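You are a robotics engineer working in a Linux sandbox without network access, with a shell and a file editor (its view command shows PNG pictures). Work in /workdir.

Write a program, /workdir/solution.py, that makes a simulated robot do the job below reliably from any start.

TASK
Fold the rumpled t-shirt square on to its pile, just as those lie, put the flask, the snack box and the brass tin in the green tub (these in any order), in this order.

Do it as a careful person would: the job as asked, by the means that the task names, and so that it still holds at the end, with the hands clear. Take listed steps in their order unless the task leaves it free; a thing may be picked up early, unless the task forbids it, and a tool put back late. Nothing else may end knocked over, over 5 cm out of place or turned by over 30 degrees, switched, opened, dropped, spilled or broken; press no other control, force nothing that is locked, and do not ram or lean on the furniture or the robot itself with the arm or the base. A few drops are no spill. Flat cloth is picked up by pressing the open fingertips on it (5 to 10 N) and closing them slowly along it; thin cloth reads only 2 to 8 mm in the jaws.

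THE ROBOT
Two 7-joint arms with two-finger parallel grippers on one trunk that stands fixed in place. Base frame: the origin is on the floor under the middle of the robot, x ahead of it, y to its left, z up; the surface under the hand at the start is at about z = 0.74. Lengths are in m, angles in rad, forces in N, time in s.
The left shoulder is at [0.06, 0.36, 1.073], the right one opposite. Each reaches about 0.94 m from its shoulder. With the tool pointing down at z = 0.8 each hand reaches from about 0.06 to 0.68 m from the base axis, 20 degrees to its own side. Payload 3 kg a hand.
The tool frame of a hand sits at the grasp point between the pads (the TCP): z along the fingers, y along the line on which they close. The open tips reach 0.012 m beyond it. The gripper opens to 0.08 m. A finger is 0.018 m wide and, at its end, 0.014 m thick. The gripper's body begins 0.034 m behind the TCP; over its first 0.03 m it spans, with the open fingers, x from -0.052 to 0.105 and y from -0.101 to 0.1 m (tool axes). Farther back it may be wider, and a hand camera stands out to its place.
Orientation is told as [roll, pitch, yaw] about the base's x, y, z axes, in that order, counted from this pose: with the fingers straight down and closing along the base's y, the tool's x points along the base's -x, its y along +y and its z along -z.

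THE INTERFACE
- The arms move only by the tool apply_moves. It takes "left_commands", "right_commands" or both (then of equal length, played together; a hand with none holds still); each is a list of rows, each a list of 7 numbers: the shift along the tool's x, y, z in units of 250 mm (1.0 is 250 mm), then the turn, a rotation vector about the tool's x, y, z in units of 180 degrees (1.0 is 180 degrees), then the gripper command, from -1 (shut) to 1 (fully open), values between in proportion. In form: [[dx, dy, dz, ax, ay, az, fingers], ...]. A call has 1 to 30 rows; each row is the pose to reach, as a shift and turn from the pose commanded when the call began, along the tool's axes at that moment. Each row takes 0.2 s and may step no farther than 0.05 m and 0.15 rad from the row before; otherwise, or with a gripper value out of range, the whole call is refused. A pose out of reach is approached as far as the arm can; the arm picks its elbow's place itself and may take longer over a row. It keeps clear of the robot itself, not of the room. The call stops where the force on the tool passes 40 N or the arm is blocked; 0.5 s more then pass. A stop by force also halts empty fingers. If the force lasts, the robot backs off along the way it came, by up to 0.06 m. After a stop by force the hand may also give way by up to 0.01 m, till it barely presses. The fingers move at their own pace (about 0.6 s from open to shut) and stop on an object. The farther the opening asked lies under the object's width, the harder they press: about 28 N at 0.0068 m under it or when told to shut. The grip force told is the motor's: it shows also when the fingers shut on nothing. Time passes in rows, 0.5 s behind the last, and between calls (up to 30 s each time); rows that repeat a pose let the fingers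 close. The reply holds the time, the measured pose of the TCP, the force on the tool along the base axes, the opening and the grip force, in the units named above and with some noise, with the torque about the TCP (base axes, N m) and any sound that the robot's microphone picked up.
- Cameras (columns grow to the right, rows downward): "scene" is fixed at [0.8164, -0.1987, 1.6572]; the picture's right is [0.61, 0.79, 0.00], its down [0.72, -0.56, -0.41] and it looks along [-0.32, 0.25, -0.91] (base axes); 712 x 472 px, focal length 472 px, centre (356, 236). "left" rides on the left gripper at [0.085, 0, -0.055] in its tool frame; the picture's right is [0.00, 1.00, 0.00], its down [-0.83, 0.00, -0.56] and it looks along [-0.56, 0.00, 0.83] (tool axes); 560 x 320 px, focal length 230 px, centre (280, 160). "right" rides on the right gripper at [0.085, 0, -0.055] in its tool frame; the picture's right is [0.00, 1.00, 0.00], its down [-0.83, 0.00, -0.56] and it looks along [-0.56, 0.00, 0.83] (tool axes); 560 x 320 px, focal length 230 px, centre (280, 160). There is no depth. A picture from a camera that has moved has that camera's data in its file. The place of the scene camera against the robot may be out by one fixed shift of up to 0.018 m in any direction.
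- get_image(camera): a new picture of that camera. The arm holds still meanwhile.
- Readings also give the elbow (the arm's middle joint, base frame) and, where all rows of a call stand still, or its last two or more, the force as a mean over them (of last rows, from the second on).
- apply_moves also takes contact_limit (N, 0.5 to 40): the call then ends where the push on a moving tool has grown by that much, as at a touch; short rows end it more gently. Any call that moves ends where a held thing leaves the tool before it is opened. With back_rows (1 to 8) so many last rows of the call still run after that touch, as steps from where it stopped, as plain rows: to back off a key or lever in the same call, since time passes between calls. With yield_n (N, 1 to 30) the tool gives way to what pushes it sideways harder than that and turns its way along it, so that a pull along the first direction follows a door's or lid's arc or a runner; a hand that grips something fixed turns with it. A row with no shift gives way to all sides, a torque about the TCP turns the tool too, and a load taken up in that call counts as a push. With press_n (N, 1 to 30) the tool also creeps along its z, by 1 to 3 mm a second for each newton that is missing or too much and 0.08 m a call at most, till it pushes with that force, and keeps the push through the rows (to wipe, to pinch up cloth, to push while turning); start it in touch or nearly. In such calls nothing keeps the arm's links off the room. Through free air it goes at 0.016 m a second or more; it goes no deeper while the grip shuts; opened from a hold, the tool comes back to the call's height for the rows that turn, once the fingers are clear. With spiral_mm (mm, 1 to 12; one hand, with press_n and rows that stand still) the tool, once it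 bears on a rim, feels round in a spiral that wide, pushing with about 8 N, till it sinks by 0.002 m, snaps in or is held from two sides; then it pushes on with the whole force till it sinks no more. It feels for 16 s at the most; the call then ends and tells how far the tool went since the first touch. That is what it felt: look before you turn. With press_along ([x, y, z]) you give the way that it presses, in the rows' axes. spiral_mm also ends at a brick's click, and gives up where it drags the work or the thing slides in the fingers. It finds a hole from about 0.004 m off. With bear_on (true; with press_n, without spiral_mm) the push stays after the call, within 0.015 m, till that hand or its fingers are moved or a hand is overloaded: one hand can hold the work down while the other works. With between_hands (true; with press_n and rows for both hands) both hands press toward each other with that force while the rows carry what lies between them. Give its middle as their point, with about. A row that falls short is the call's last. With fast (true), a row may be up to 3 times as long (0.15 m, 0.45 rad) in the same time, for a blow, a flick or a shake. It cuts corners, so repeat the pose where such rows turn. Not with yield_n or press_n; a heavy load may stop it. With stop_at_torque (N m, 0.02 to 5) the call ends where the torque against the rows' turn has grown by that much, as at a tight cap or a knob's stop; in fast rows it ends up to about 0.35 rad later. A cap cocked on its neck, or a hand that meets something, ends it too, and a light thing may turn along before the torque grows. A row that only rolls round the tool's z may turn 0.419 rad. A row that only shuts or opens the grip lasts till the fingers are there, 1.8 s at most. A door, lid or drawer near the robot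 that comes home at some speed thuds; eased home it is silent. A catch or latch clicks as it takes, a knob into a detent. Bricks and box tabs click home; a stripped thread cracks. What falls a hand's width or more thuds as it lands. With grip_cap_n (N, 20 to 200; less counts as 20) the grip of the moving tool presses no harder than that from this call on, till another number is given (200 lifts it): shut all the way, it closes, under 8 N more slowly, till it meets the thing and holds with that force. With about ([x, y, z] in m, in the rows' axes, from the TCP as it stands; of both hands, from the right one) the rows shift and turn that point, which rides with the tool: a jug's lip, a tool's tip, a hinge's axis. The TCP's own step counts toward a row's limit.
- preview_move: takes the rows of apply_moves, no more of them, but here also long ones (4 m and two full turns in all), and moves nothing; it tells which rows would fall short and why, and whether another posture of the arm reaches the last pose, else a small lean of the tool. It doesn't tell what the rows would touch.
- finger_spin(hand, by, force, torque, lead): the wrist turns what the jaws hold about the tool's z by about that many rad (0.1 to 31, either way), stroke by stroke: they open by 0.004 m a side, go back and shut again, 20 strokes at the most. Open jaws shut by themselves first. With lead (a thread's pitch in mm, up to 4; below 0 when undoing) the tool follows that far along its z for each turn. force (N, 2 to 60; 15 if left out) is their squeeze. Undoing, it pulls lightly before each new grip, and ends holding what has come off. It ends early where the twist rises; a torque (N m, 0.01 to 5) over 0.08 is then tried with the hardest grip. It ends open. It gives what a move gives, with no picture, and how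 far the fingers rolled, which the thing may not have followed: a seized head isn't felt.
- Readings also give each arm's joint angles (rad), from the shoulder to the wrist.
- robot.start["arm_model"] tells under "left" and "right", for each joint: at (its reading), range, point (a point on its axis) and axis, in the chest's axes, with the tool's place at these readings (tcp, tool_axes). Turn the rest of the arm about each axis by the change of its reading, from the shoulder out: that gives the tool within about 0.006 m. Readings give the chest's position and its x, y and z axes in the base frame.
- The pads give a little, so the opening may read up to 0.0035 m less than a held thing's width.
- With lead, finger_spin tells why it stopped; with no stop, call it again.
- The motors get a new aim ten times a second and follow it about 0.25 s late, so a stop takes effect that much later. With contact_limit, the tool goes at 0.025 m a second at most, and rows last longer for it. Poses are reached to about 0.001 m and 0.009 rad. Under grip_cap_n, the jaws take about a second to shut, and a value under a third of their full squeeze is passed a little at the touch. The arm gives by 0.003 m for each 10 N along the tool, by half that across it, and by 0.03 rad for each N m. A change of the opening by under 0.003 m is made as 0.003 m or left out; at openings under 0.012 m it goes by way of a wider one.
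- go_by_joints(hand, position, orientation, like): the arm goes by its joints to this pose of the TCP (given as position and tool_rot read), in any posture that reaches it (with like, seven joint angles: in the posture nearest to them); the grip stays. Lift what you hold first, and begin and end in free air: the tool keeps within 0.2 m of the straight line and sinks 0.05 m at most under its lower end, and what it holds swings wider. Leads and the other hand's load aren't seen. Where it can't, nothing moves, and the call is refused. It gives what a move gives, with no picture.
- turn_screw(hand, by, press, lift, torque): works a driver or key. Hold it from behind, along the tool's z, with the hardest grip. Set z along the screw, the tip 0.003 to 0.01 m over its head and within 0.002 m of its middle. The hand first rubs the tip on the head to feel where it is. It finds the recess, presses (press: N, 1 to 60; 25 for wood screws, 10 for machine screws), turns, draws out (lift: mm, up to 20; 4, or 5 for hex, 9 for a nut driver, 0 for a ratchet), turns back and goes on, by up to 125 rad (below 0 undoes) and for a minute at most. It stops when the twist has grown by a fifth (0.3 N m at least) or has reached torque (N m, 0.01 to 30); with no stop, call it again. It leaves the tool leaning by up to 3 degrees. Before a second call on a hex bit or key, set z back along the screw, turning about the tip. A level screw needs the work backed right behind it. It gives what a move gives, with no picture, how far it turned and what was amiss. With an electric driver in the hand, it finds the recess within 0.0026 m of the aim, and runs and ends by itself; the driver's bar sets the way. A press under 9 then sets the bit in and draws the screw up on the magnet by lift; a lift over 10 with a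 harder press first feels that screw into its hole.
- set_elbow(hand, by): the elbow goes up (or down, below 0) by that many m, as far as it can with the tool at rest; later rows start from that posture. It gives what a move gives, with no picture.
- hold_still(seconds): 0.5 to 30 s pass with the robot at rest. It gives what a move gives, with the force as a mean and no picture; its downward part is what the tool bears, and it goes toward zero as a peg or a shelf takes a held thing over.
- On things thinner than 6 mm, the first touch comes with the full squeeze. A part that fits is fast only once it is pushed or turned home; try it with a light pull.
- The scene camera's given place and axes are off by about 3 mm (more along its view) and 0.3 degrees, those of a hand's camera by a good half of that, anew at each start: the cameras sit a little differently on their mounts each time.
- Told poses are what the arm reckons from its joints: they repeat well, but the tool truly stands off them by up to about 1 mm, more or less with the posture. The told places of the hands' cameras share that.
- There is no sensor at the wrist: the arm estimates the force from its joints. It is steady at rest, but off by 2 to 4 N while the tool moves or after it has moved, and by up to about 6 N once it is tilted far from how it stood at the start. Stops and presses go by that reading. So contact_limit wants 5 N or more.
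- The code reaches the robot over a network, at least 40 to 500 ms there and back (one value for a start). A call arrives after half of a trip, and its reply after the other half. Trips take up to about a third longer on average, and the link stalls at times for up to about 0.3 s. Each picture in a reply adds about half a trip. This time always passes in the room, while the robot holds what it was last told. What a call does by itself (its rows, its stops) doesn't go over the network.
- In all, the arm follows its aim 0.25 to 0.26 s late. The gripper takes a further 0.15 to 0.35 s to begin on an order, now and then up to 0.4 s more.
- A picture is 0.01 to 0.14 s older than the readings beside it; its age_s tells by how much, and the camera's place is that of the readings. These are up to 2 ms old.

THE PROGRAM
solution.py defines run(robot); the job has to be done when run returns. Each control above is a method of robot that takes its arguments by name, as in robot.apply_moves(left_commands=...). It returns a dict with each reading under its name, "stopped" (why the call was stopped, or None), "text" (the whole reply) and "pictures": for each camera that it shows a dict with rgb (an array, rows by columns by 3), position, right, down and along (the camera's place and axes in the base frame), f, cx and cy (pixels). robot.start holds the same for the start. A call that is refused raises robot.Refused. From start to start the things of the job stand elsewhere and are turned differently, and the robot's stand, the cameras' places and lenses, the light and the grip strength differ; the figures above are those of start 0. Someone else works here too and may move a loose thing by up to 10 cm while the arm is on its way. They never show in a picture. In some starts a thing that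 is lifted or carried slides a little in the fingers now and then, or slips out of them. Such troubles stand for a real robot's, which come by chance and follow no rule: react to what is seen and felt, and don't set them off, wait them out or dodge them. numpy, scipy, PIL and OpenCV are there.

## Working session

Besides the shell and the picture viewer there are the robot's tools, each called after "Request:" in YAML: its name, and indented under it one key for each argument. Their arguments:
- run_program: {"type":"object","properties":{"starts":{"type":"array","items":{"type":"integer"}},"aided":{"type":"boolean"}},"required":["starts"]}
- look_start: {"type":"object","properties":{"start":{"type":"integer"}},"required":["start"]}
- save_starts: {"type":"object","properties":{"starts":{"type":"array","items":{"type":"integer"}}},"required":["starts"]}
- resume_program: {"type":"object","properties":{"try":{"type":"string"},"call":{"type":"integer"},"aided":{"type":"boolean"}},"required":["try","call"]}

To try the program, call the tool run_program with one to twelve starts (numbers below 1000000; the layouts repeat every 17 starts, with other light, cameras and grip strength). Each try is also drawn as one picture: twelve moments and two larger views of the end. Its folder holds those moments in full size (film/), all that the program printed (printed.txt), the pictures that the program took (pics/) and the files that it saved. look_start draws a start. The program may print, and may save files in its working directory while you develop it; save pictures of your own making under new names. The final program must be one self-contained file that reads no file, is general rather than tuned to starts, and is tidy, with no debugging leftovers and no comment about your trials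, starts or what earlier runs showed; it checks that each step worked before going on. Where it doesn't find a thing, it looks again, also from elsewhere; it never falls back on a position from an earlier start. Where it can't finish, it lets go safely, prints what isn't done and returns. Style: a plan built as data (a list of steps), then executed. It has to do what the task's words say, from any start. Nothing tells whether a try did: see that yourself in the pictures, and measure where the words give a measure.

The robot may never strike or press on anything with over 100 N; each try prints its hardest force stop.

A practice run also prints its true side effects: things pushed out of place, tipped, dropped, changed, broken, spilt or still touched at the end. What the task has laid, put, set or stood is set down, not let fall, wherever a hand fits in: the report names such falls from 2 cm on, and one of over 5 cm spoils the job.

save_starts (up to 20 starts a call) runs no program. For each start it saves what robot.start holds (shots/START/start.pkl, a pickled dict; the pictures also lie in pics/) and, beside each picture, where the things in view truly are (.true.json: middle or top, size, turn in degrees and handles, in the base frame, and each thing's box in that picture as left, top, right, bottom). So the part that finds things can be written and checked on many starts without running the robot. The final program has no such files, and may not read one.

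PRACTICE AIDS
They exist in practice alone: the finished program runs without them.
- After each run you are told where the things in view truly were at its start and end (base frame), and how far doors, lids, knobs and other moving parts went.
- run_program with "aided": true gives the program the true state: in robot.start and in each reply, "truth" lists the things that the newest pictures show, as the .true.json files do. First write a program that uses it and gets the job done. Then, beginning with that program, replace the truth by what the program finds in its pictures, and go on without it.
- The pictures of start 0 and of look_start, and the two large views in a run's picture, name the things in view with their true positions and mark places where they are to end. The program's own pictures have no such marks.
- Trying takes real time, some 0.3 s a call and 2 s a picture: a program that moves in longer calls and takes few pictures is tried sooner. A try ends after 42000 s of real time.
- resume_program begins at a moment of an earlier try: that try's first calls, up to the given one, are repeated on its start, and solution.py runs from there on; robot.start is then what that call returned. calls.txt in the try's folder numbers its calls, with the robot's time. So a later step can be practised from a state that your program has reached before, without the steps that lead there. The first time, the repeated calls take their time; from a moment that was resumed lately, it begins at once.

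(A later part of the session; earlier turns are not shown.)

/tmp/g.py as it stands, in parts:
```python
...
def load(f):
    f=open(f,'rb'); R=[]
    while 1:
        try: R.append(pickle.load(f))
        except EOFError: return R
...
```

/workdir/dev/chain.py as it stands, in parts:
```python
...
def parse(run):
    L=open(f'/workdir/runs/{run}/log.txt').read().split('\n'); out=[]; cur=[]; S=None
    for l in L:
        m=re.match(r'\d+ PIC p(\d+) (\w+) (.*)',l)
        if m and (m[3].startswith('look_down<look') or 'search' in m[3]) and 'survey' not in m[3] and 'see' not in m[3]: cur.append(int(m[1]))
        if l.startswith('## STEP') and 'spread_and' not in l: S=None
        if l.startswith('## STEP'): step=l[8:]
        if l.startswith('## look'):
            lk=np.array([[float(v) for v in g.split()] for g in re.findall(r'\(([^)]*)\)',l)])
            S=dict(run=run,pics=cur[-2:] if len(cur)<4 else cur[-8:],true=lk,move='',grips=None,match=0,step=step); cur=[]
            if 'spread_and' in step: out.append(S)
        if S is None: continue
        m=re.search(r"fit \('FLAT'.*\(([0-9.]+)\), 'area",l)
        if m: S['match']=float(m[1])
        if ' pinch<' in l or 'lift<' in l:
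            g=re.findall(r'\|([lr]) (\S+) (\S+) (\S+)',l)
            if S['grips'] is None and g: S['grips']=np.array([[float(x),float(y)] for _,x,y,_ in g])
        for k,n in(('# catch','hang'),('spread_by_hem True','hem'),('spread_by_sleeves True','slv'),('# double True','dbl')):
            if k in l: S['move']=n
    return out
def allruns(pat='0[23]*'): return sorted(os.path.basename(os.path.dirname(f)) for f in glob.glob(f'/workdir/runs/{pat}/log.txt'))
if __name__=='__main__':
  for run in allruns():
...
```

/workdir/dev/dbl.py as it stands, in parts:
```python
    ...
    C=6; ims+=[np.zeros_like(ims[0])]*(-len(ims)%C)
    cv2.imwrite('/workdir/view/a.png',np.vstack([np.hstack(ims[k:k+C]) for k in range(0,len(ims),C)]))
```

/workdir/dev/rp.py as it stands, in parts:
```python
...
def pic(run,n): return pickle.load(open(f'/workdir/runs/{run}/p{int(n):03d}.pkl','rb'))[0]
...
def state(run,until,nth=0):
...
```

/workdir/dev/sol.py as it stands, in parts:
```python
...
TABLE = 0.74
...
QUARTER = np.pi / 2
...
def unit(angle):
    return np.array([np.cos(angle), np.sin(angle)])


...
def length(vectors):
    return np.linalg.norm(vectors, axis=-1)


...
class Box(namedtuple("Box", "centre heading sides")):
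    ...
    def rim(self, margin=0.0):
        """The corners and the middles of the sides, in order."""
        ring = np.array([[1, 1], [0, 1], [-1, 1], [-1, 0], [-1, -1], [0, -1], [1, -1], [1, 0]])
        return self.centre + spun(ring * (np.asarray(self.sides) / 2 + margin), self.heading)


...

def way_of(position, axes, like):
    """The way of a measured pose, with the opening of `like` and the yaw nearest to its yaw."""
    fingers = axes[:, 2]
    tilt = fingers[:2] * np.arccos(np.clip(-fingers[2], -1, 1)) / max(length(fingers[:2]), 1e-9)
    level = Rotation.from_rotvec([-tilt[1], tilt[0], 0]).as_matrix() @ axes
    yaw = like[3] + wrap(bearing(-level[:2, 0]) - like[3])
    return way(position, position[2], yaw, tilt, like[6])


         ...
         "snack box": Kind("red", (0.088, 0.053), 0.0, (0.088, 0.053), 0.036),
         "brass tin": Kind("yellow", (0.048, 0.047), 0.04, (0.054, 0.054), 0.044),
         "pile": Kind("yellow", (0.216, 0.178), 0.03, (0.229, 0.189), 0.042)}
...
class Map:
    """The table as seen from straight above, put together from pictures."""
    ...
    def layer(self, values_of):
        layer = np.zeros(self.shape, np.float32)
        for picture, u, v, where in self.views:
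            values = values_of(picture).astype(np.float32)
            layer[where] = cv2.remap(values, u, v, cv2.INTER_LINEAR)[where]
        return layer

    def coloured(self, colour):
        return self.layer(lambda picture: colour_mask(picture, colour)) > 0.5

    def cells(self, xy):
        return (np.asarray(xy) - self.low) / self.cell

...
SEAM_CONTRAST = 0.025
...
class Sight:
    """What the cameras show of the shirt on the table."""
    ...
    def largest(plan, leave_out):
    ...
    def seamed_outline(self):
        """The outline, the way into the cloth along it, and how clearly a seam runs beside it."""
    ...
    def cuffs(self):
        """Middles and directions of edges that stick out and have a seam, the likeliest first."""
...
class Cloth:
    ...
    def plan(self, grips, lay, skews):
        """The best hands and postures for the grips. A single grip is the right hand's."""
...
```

```bash
cd /workdir/dev; cat > lv.py <<'E'
"""lv.py COLS CELL run:i,j,... : looks in top view, with true points"""
from rp import *
from chain import parse
def top(S,cell=.0016,half=.27,mark=True):
    P=[pic(S['run'],n) for n in S['pics']]; t=S['true'][:,:2]; m0=Map(P,(.15,-.8),(1,.45),.006); pts=m0.points[Sight.largest(m0,[])]; c=(pts.min(0)+pts.max(0))/2
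    m=Map(P,c-half,c-half+cell*round(2*half/cell),cell); im=np.stack([m.layer(lambda p:p['rgb'][...,k]) for k in(2,1,0)],-1)
    im=np.clip(im*205/np.percentile(im[m.coloured('yellow')][:,2],90),0,255).astype(np.uint8)[::-1,::-1].copy()
    px=lambda q:tuple(int(v) for v in (np.array(m.shape)-m.cells(q))[::-1])
    if mark:
        for n,q in zip('12BAn',t): cv2.putText(im,n,(px(q)[0]-3,px(q)[1]+3),0,.35,(0,0,255))
    return im,px
def save(ims,C):
    ims=ims+[np.zeros_like(ims[0])]*(-len(ims)%C)
    cv2.imwrite('/workdir/view/a.png',np.vstack([np.hstack(ims[k:k+C]) for k in range(0,len(ims),C)]))
if __name__=='__main__':
    ims=[]
    for a in sys.argv[3:]:
        run,_,sel=a.partition(':'); SS=parse(run)
        for i in (map(int,sel.split(',')) if sel else range(len(SS))):
            im,px=top(SS[i],float(sys.argv[2]))
            for g in (SS[i]['grips'] if SS[i]['grips'] is not None else []): cv2.circle(im,px(g),4,(255,0,0),1)
            cv2.putText(im,'%s #%d %s %.2f'%(run[1:3]+'s'+run[9:],i,SS[i]['move'],SS[i]['match']),(2,11),0,.4,(255,255,255)); ims.append(im)
    save(ims,int(sys.argv[1]))
E
python3 lv.py 4 .0015 031_start219:1,3,5,7,8,10,12,14,15,16,13,11
```

```text
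(no output)
```

View /workdir/view/a.png

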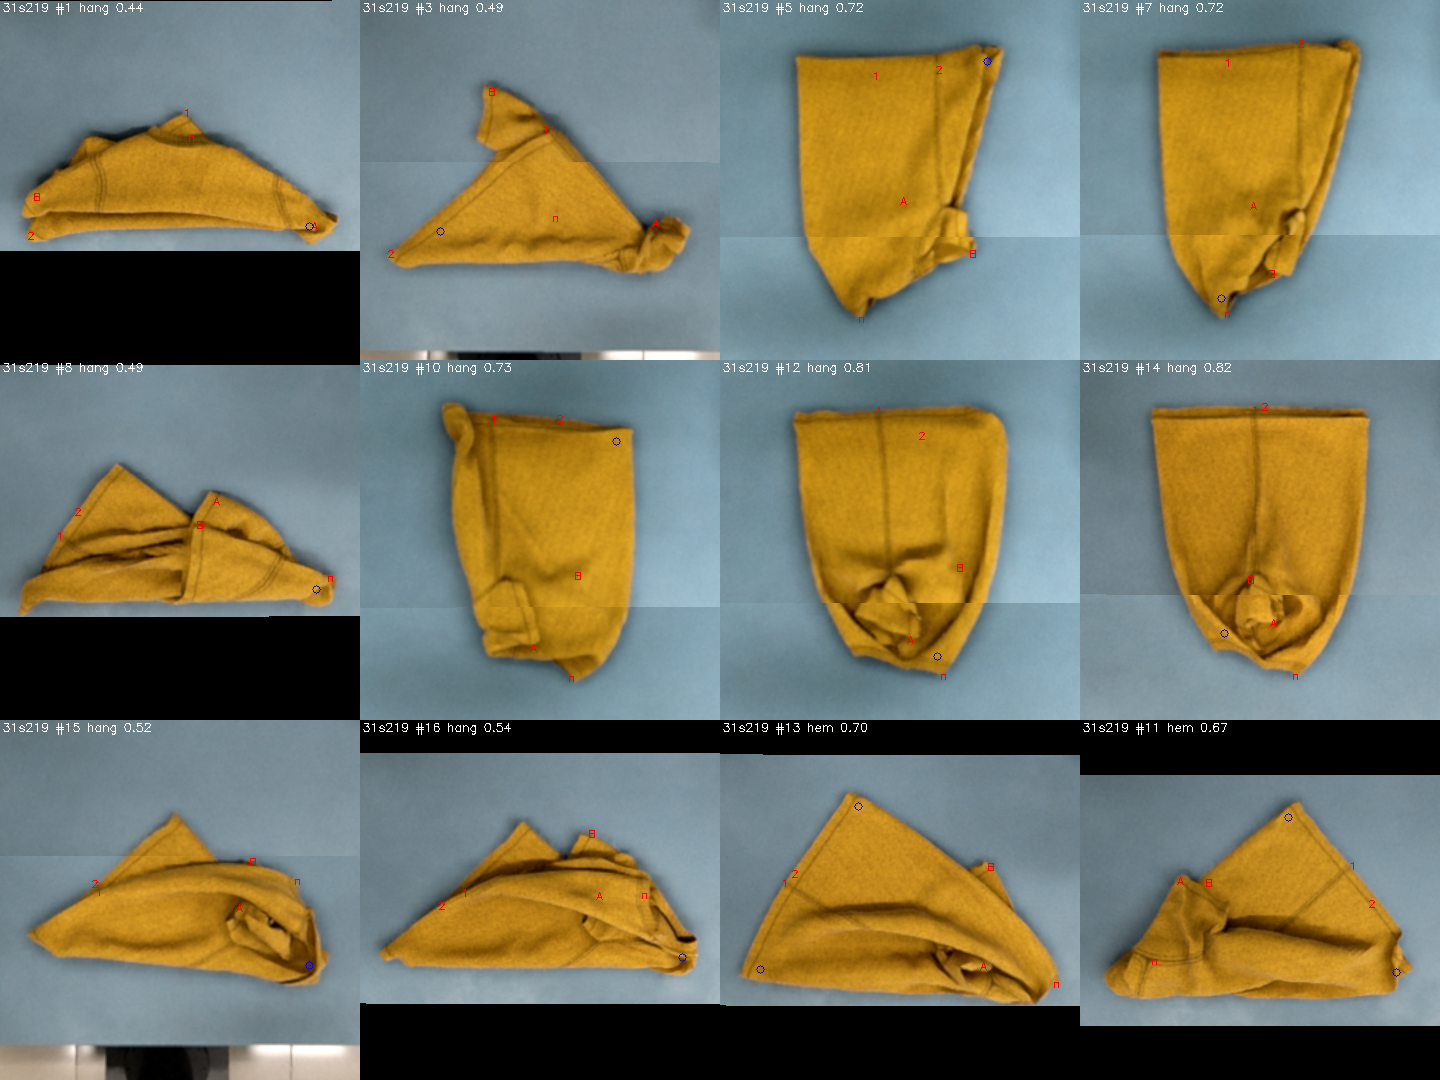

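```bash
cd /workdir/dev; cat > cv.py <<'E'
"""cv.py: cache of Sights for all looks that were followed by a hang or a sleeve move"""
from lv import *
from chain import allruns
import os
def sight(S):
    f=f"/tmp/sights/{S['run']}_{S['pics'][0]}.pkl"; os.makedirs('/tmp/sights',exist_ok=True)
    P=[pic(S['run'],n) for n in S['pics']]
    if not os.path.exists(f):
        rig,bench,sh=state(S['run'],r'PIC p%03d '%S['pics'][0]); 
        shadows=[]
        for name,picture in itertools.product(('pile','brass tin'),P):
            box,top_=rig.obstacles[name]; eye,rim=np.array(picture['position']),box.rim(.016)
            shadows.append(cv2.convexHull(np.vstack([rim,eye[:2]+(rim-eye[:2])*(eye[2]-TABLE)/(eye[2]-top_)]).astype(np.float32))[:,0])
        pickle.dump((bench.low+.005,bench.high,shadows),open(f,'wb'))
    return Sight(P,*pickle.load(open(f,'rb')))
def states(moves=('hang','slv'),first=False,since='019'):
    for run in allruns('0[1-9]*'):
        if run<since: continue
        SS=parse(run)
        for i,S in enumerate(SS):
            if S['move'] in moves and (i or first) and len(S['true'])==5 and S['pics']: S['i']=i; S['last']=SS[i-1]['move'] if i else 'none'; yield S
def tag(S): return '%s #%d %s>%s'%(S['run'][1:3]+'s'+S['run'][9:],S['i'],S['last'],S['move'])
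if __name__=='__main__':
    L=list(states()); print(len(L)); ims=[]
    a,b=map(int,sys.argv[1:3])
    for S in L[a:b]:
        s=sight(S); im,px=top(S,.0025,.27)
        for k,(q,d) in enumerate(s.cuffs()[:3]): cv2.circle(im,px(q),5,[(255,0,0),(255,255,255),(0,0,0)][k],1+(k==0))
        cv2.putText(im,tag(S),(2,11),0,.38,(255,255,255)); ims.append(im)
    save(ims,7)
E
cat ../src/[0-9]*.py > sol.py; time python3 cv.py 0 42
```

```text
Traceback (most recent call last):
  File "/workdir/dev/cv.py", line 24, in <module>
    L=list(states()); print(len(L)); ims=[]
  File "/workdir/dev/cv.py", line 19, in states
    SS=parse(run)
  File "/workdir/dev/chain.py", line 12, in parse
    S=dict(run=run,pics=cur[-2:] if len(cur)<4 else cur[-8:],true=lk,move='',grips=None,match=0,step=step); cur=[]
                                                                                                     ^^^^
UnboundLocalError: cannot access local variable 'step' where it is not associated with a value

real	0m0.322s
user	0m0.498s
sys	0m0.024s
```

View /workdir/view/a.png

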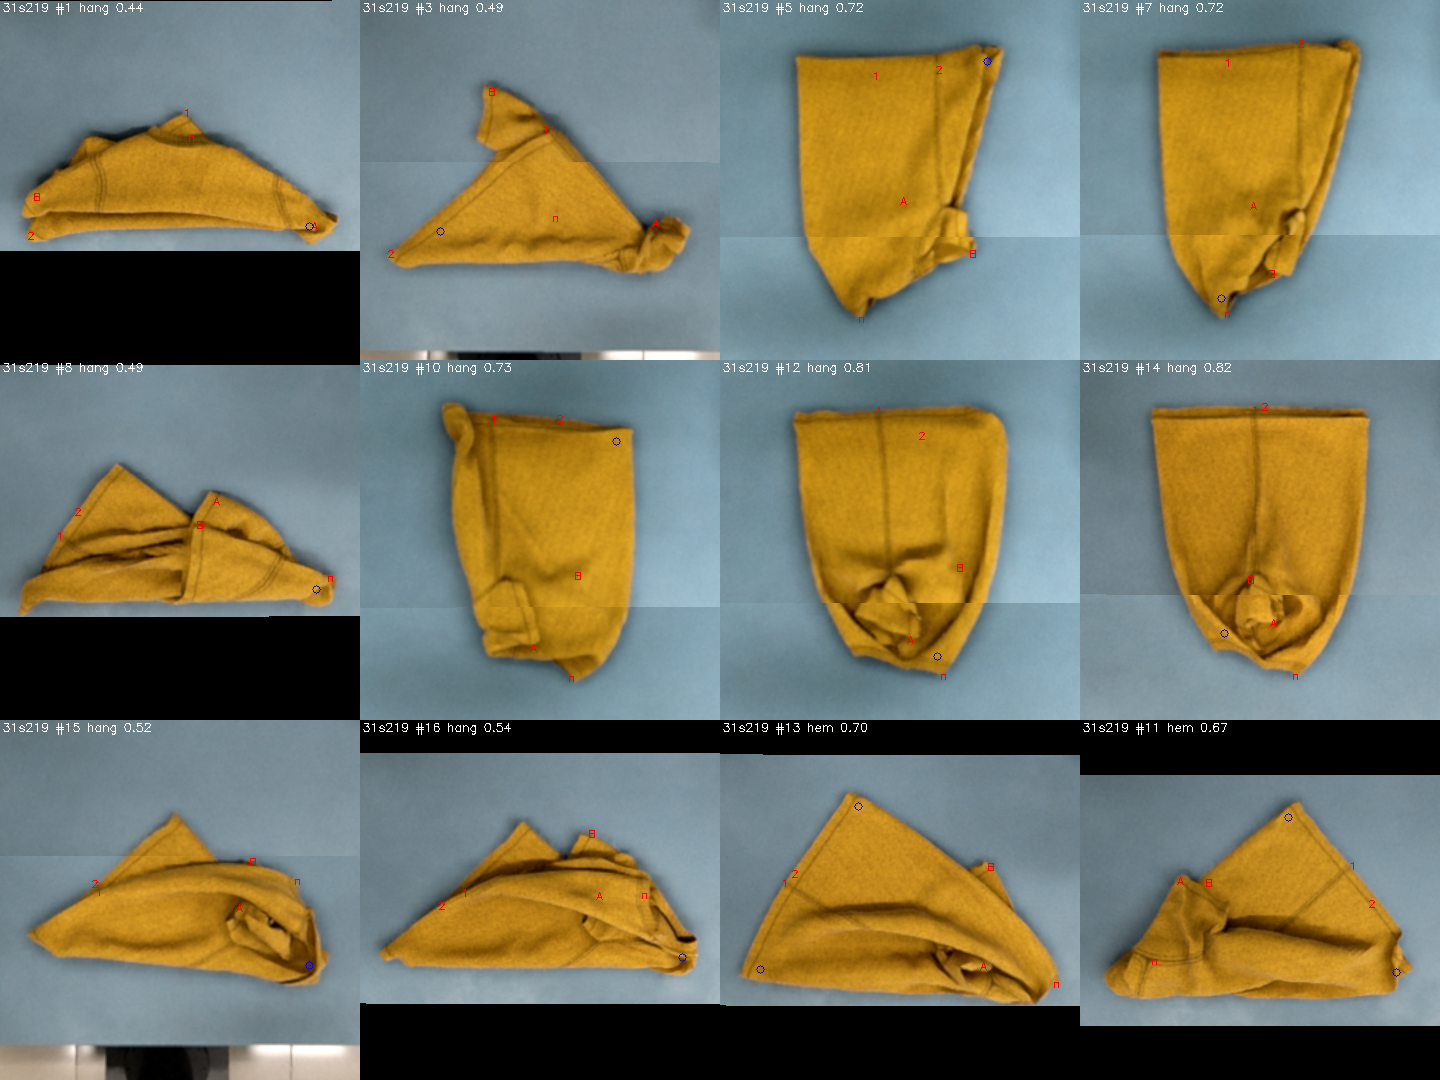

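```bash
cd /workdir/dev; sed -i "s/out=\[\]; cur=\[\]; S=None/out=[]; cur=[]; S=None; step=''/" chain.py; time python3 cv.py 0 42 && echo ok
```

```text
61
ok
real	0m10.287s
user	0m10.945s
sys	0m0.737s
```

View /workdir/view/a.png

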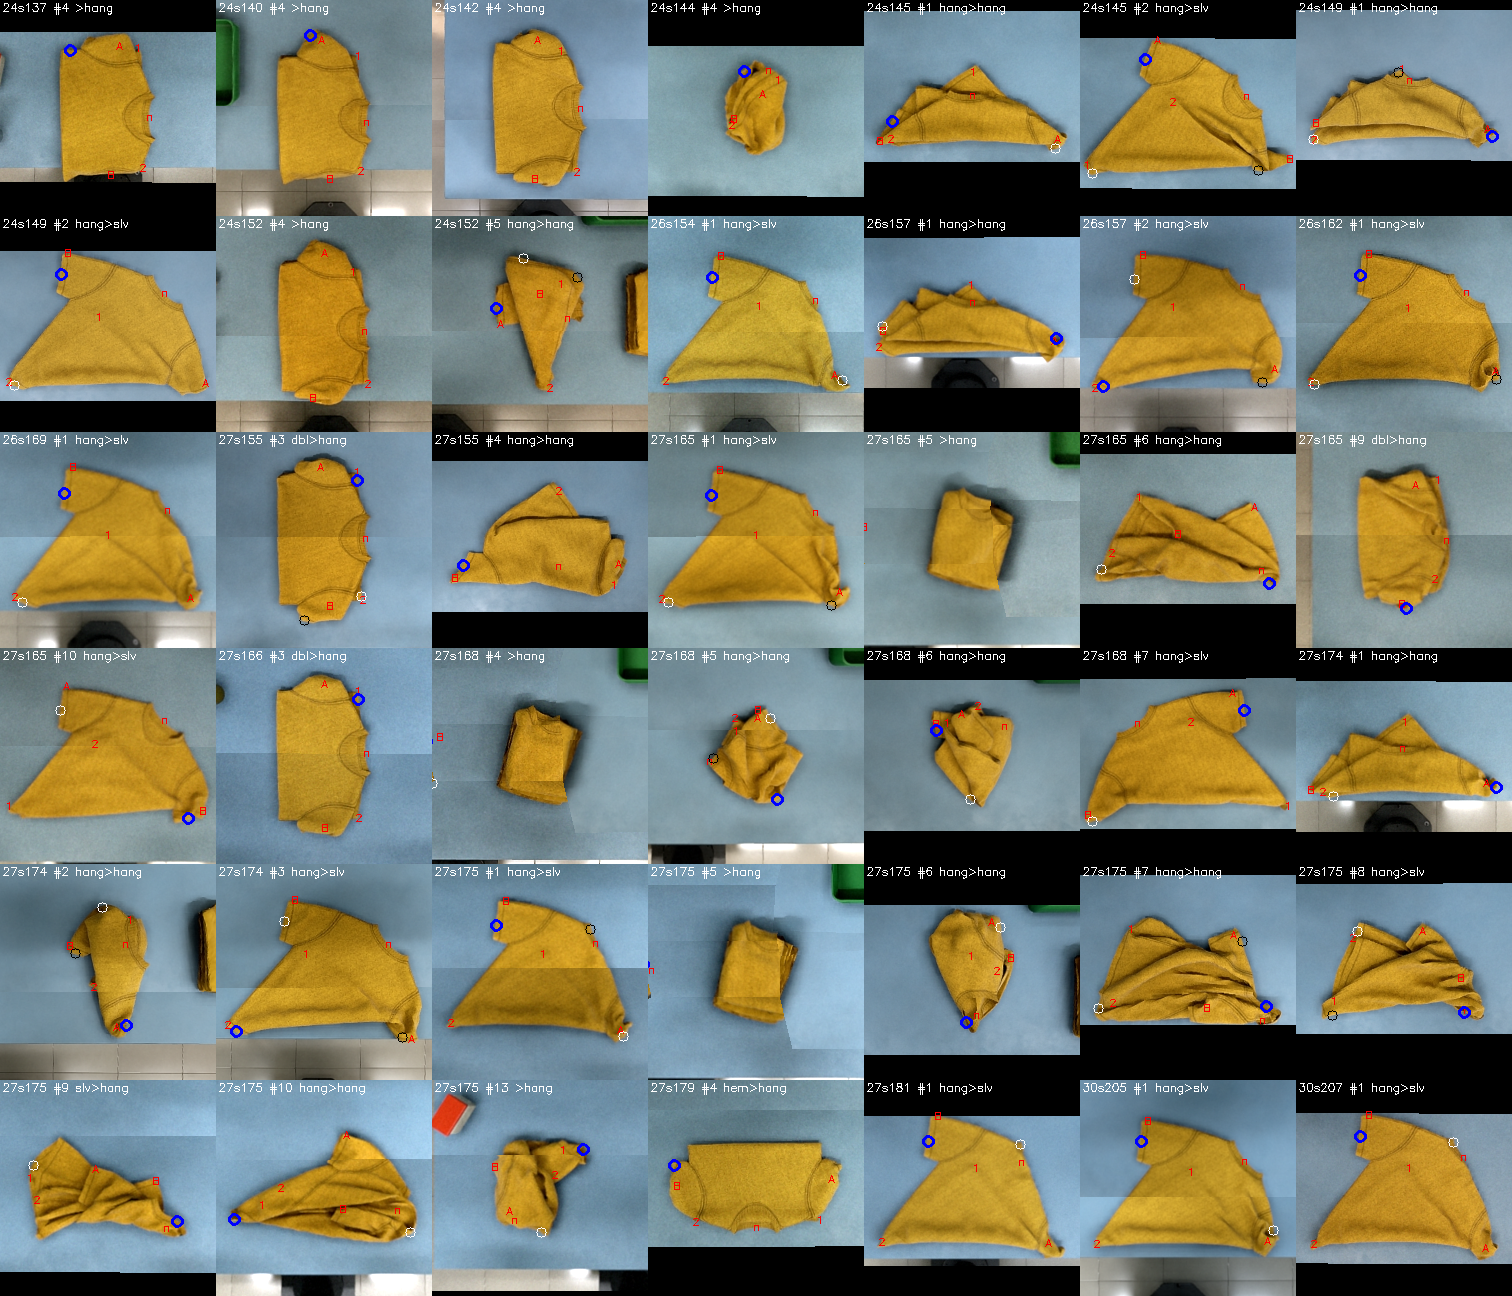

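```bash
cd /workdir/dev; cat > kn.py <<'E'
from cv import *
def knot(s,sig=7,er=5):
    shade=ndimage.gaussian_filter(s.plan.layer(brightness),.8); inside=ndimage.binary_erosion(s.cloth,iterations=3)
    gx,gy=np.array(np.gradient(shade))*inside
    a,b,c=(ndimage.gaussian_filter(v,sig) for v in(gx*gx,gx*gy,gy*gy))
    e=(a+c-np.hypot(a-c,2*b))*ndimage.binary_erosion(s.cloth,iterations=er)
    return s.plan.points.reshape(-1,2)[e.argmax()],e
if __name__=='__main__':
    L=[S for S in states(('hang','slv','hem')) if (S['last']=='hem' and S['match']<.86) or S['run'][-3:] in('219','175')]; print(len(L)); ims=[]
    for S in L:
        s=sight(S); im,px=top(S,.0025,.27); q,e=knot(s)
        cv2.circle(im,px(q),6,(255,0,0),2)
        cv2.putText(im,tag(S),(2,11),0,.38,(255,255,255)); ims.append(im)
    save(ims,7)
E
python3 kn.py; cat > /tmp/d.py <<'E'
import sys; sys.path.insert(0,'/workdir/dev')
from cv import *
rows=[]
for S in states(first=True,since='024'):
    s=sight(S); outline,inward,seam=s.seamed_outline(); on=ndimage.uniform_filter1d(seam,5,mode='wrap')>SEAM_CONTRAST
    for rank,(q,d) in enumerate(s.cuffs()[:3]):
        k=np.argmin(length(outline-q)); dist=length(S['true'][:,:2]-q); lab='12BAn'[dist.argmin()] if dist.min()<.085 else '?'
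        # seamed outline points on the straight line through the candidate
        t=unit(d+QUARTER); al=(outline-q)@t; off=np.abs((outline-q)@unit(d))
        line=(off<.006+.12*np.abs(al))&on&(inward@-unit(d)>.85)
        rows.append((S['i']>0,lab,rank,line.sum()*2,tag(S),round(dist.min(),2)))
for first in(False,True):
  for lab in('AB','12','n','?'):
    v=[r for r in rows if r[0]==first and r[1] in lab and (first or r[2]==0)]
    print(first,lab,sorted(int(r[3]) for r in v))
print([r[1:] for r in rows if r[3]>130])
E
python3 /tmp/d.py
```

```text
27
False AB [28, 28, 32, 32, 32, 32, 32, 32, 32, 34, 34, 34, 34, 34, 34, 34, 34, 34, 34, 34, 34, 34, 36, 36, 36, 36, 36, 36, 36, 36, 36, 36, 36, 36, 36, 36, 36, 36, 36, 36, 38, 38, 38, 38, 38, 38, 38, 38, 38, 38, 38, 38, 40, 42, 44, 44, 50, 50, 52]
False 12 []
False n []
False ? []
True AB [12, 14, 16, 18, 18, 20, 22, 22, 24, 24, 24, 26, 26, 26, 26, 28, 30, 32, 32, 34, 36, 38, 38, 38, 40, 40, 42, 48, 52, 56, 60, 66, 70, 72, 74, 76, 78, 78, 78, 82, 84, 84, 86, 88, 88, 90, 90, 90, 90, 90, 90, 92, 92, 96, 96, 118, 134, 190]
True 12 [12, 14, 14, 18, 20, 22, 26, 26, 26, 26, 28, 30, 32, 32, 34, 34, 34, 36, 38, 44, 58, 58, 60, 62, 70, 96, 96, 118, 134, 140, 156, 174]
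True n [12, 12, 16, 18, 20, 20, 20, 22, 34, 46, 46, 58, 64, 68]
True ? [0, 12, 22, 28, 36, 36, 38, 62, 76, 84]
[('B', 0, np.int64(134), '27s155 #4 hang>hang', np.float64(0.04)), ('2', 1, np.int64(156), '27s165 #6 hang>hang', np.float64(0.05)), ('2', 1, np.int64(174), '27s175 #7 hang>hang', np.float64(0.04)), ('2', 1, np.int64(134), '27s175 #8 hang>slv', np.float64(0.02)), ('2', 1, np.int64(140), '30s210 #2 hang>hang', np.float64(0.01)), ('A', 0, np.int64(190), '31s219 #2 hang>hang', np.float64(0.03))]
```

View /workdir/view/a.png

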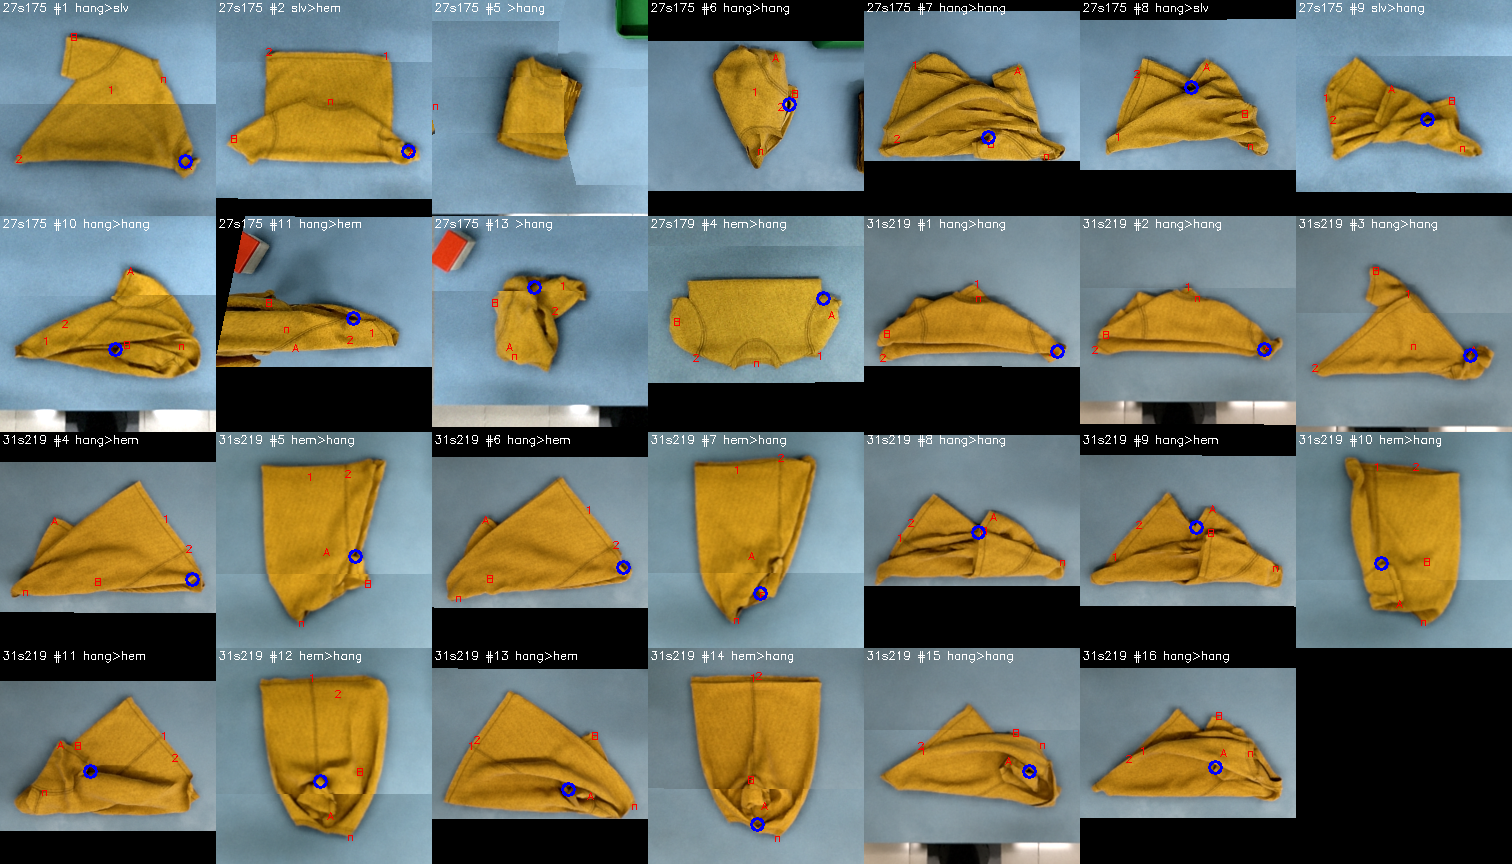

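```bash
cd /workdir && ls && wc -l src/*.py && cat build.sh && ls runs 2>/dev/null | tail -5; ls | head -50
```

```text
__pycache__
build.sh
dev
pics
runs
shots
solution.py
src
start0
view
  459 src/1_arms.py
  167 src/2_sight.py
  235 src/3_shirt.py
  425 src/4_things.py
  470 src/5_cloth.py
   56 src/6_plan.py
 1812 total
#!/bin/bash
# build.sh final | build.sh exp.py
cd /workdir; rm -rf /tmp/var; mkdir -p /tmp/var; chmod 777 /tmp/var
cat src/[0-9]*.py > dev/sol.py
if [ "$1" = final ]; then cp dev/sol.py solution.py; else cat dev/sol.py dev/hook.py "$1" > solution.py; fi
python3 -m py_compile solution.py
031_start223
031_start224
031_start225
031_start226
031_start227
__pycache__
build.sh
dev
pics
runs
shots
solution.py
src
start0
view
```

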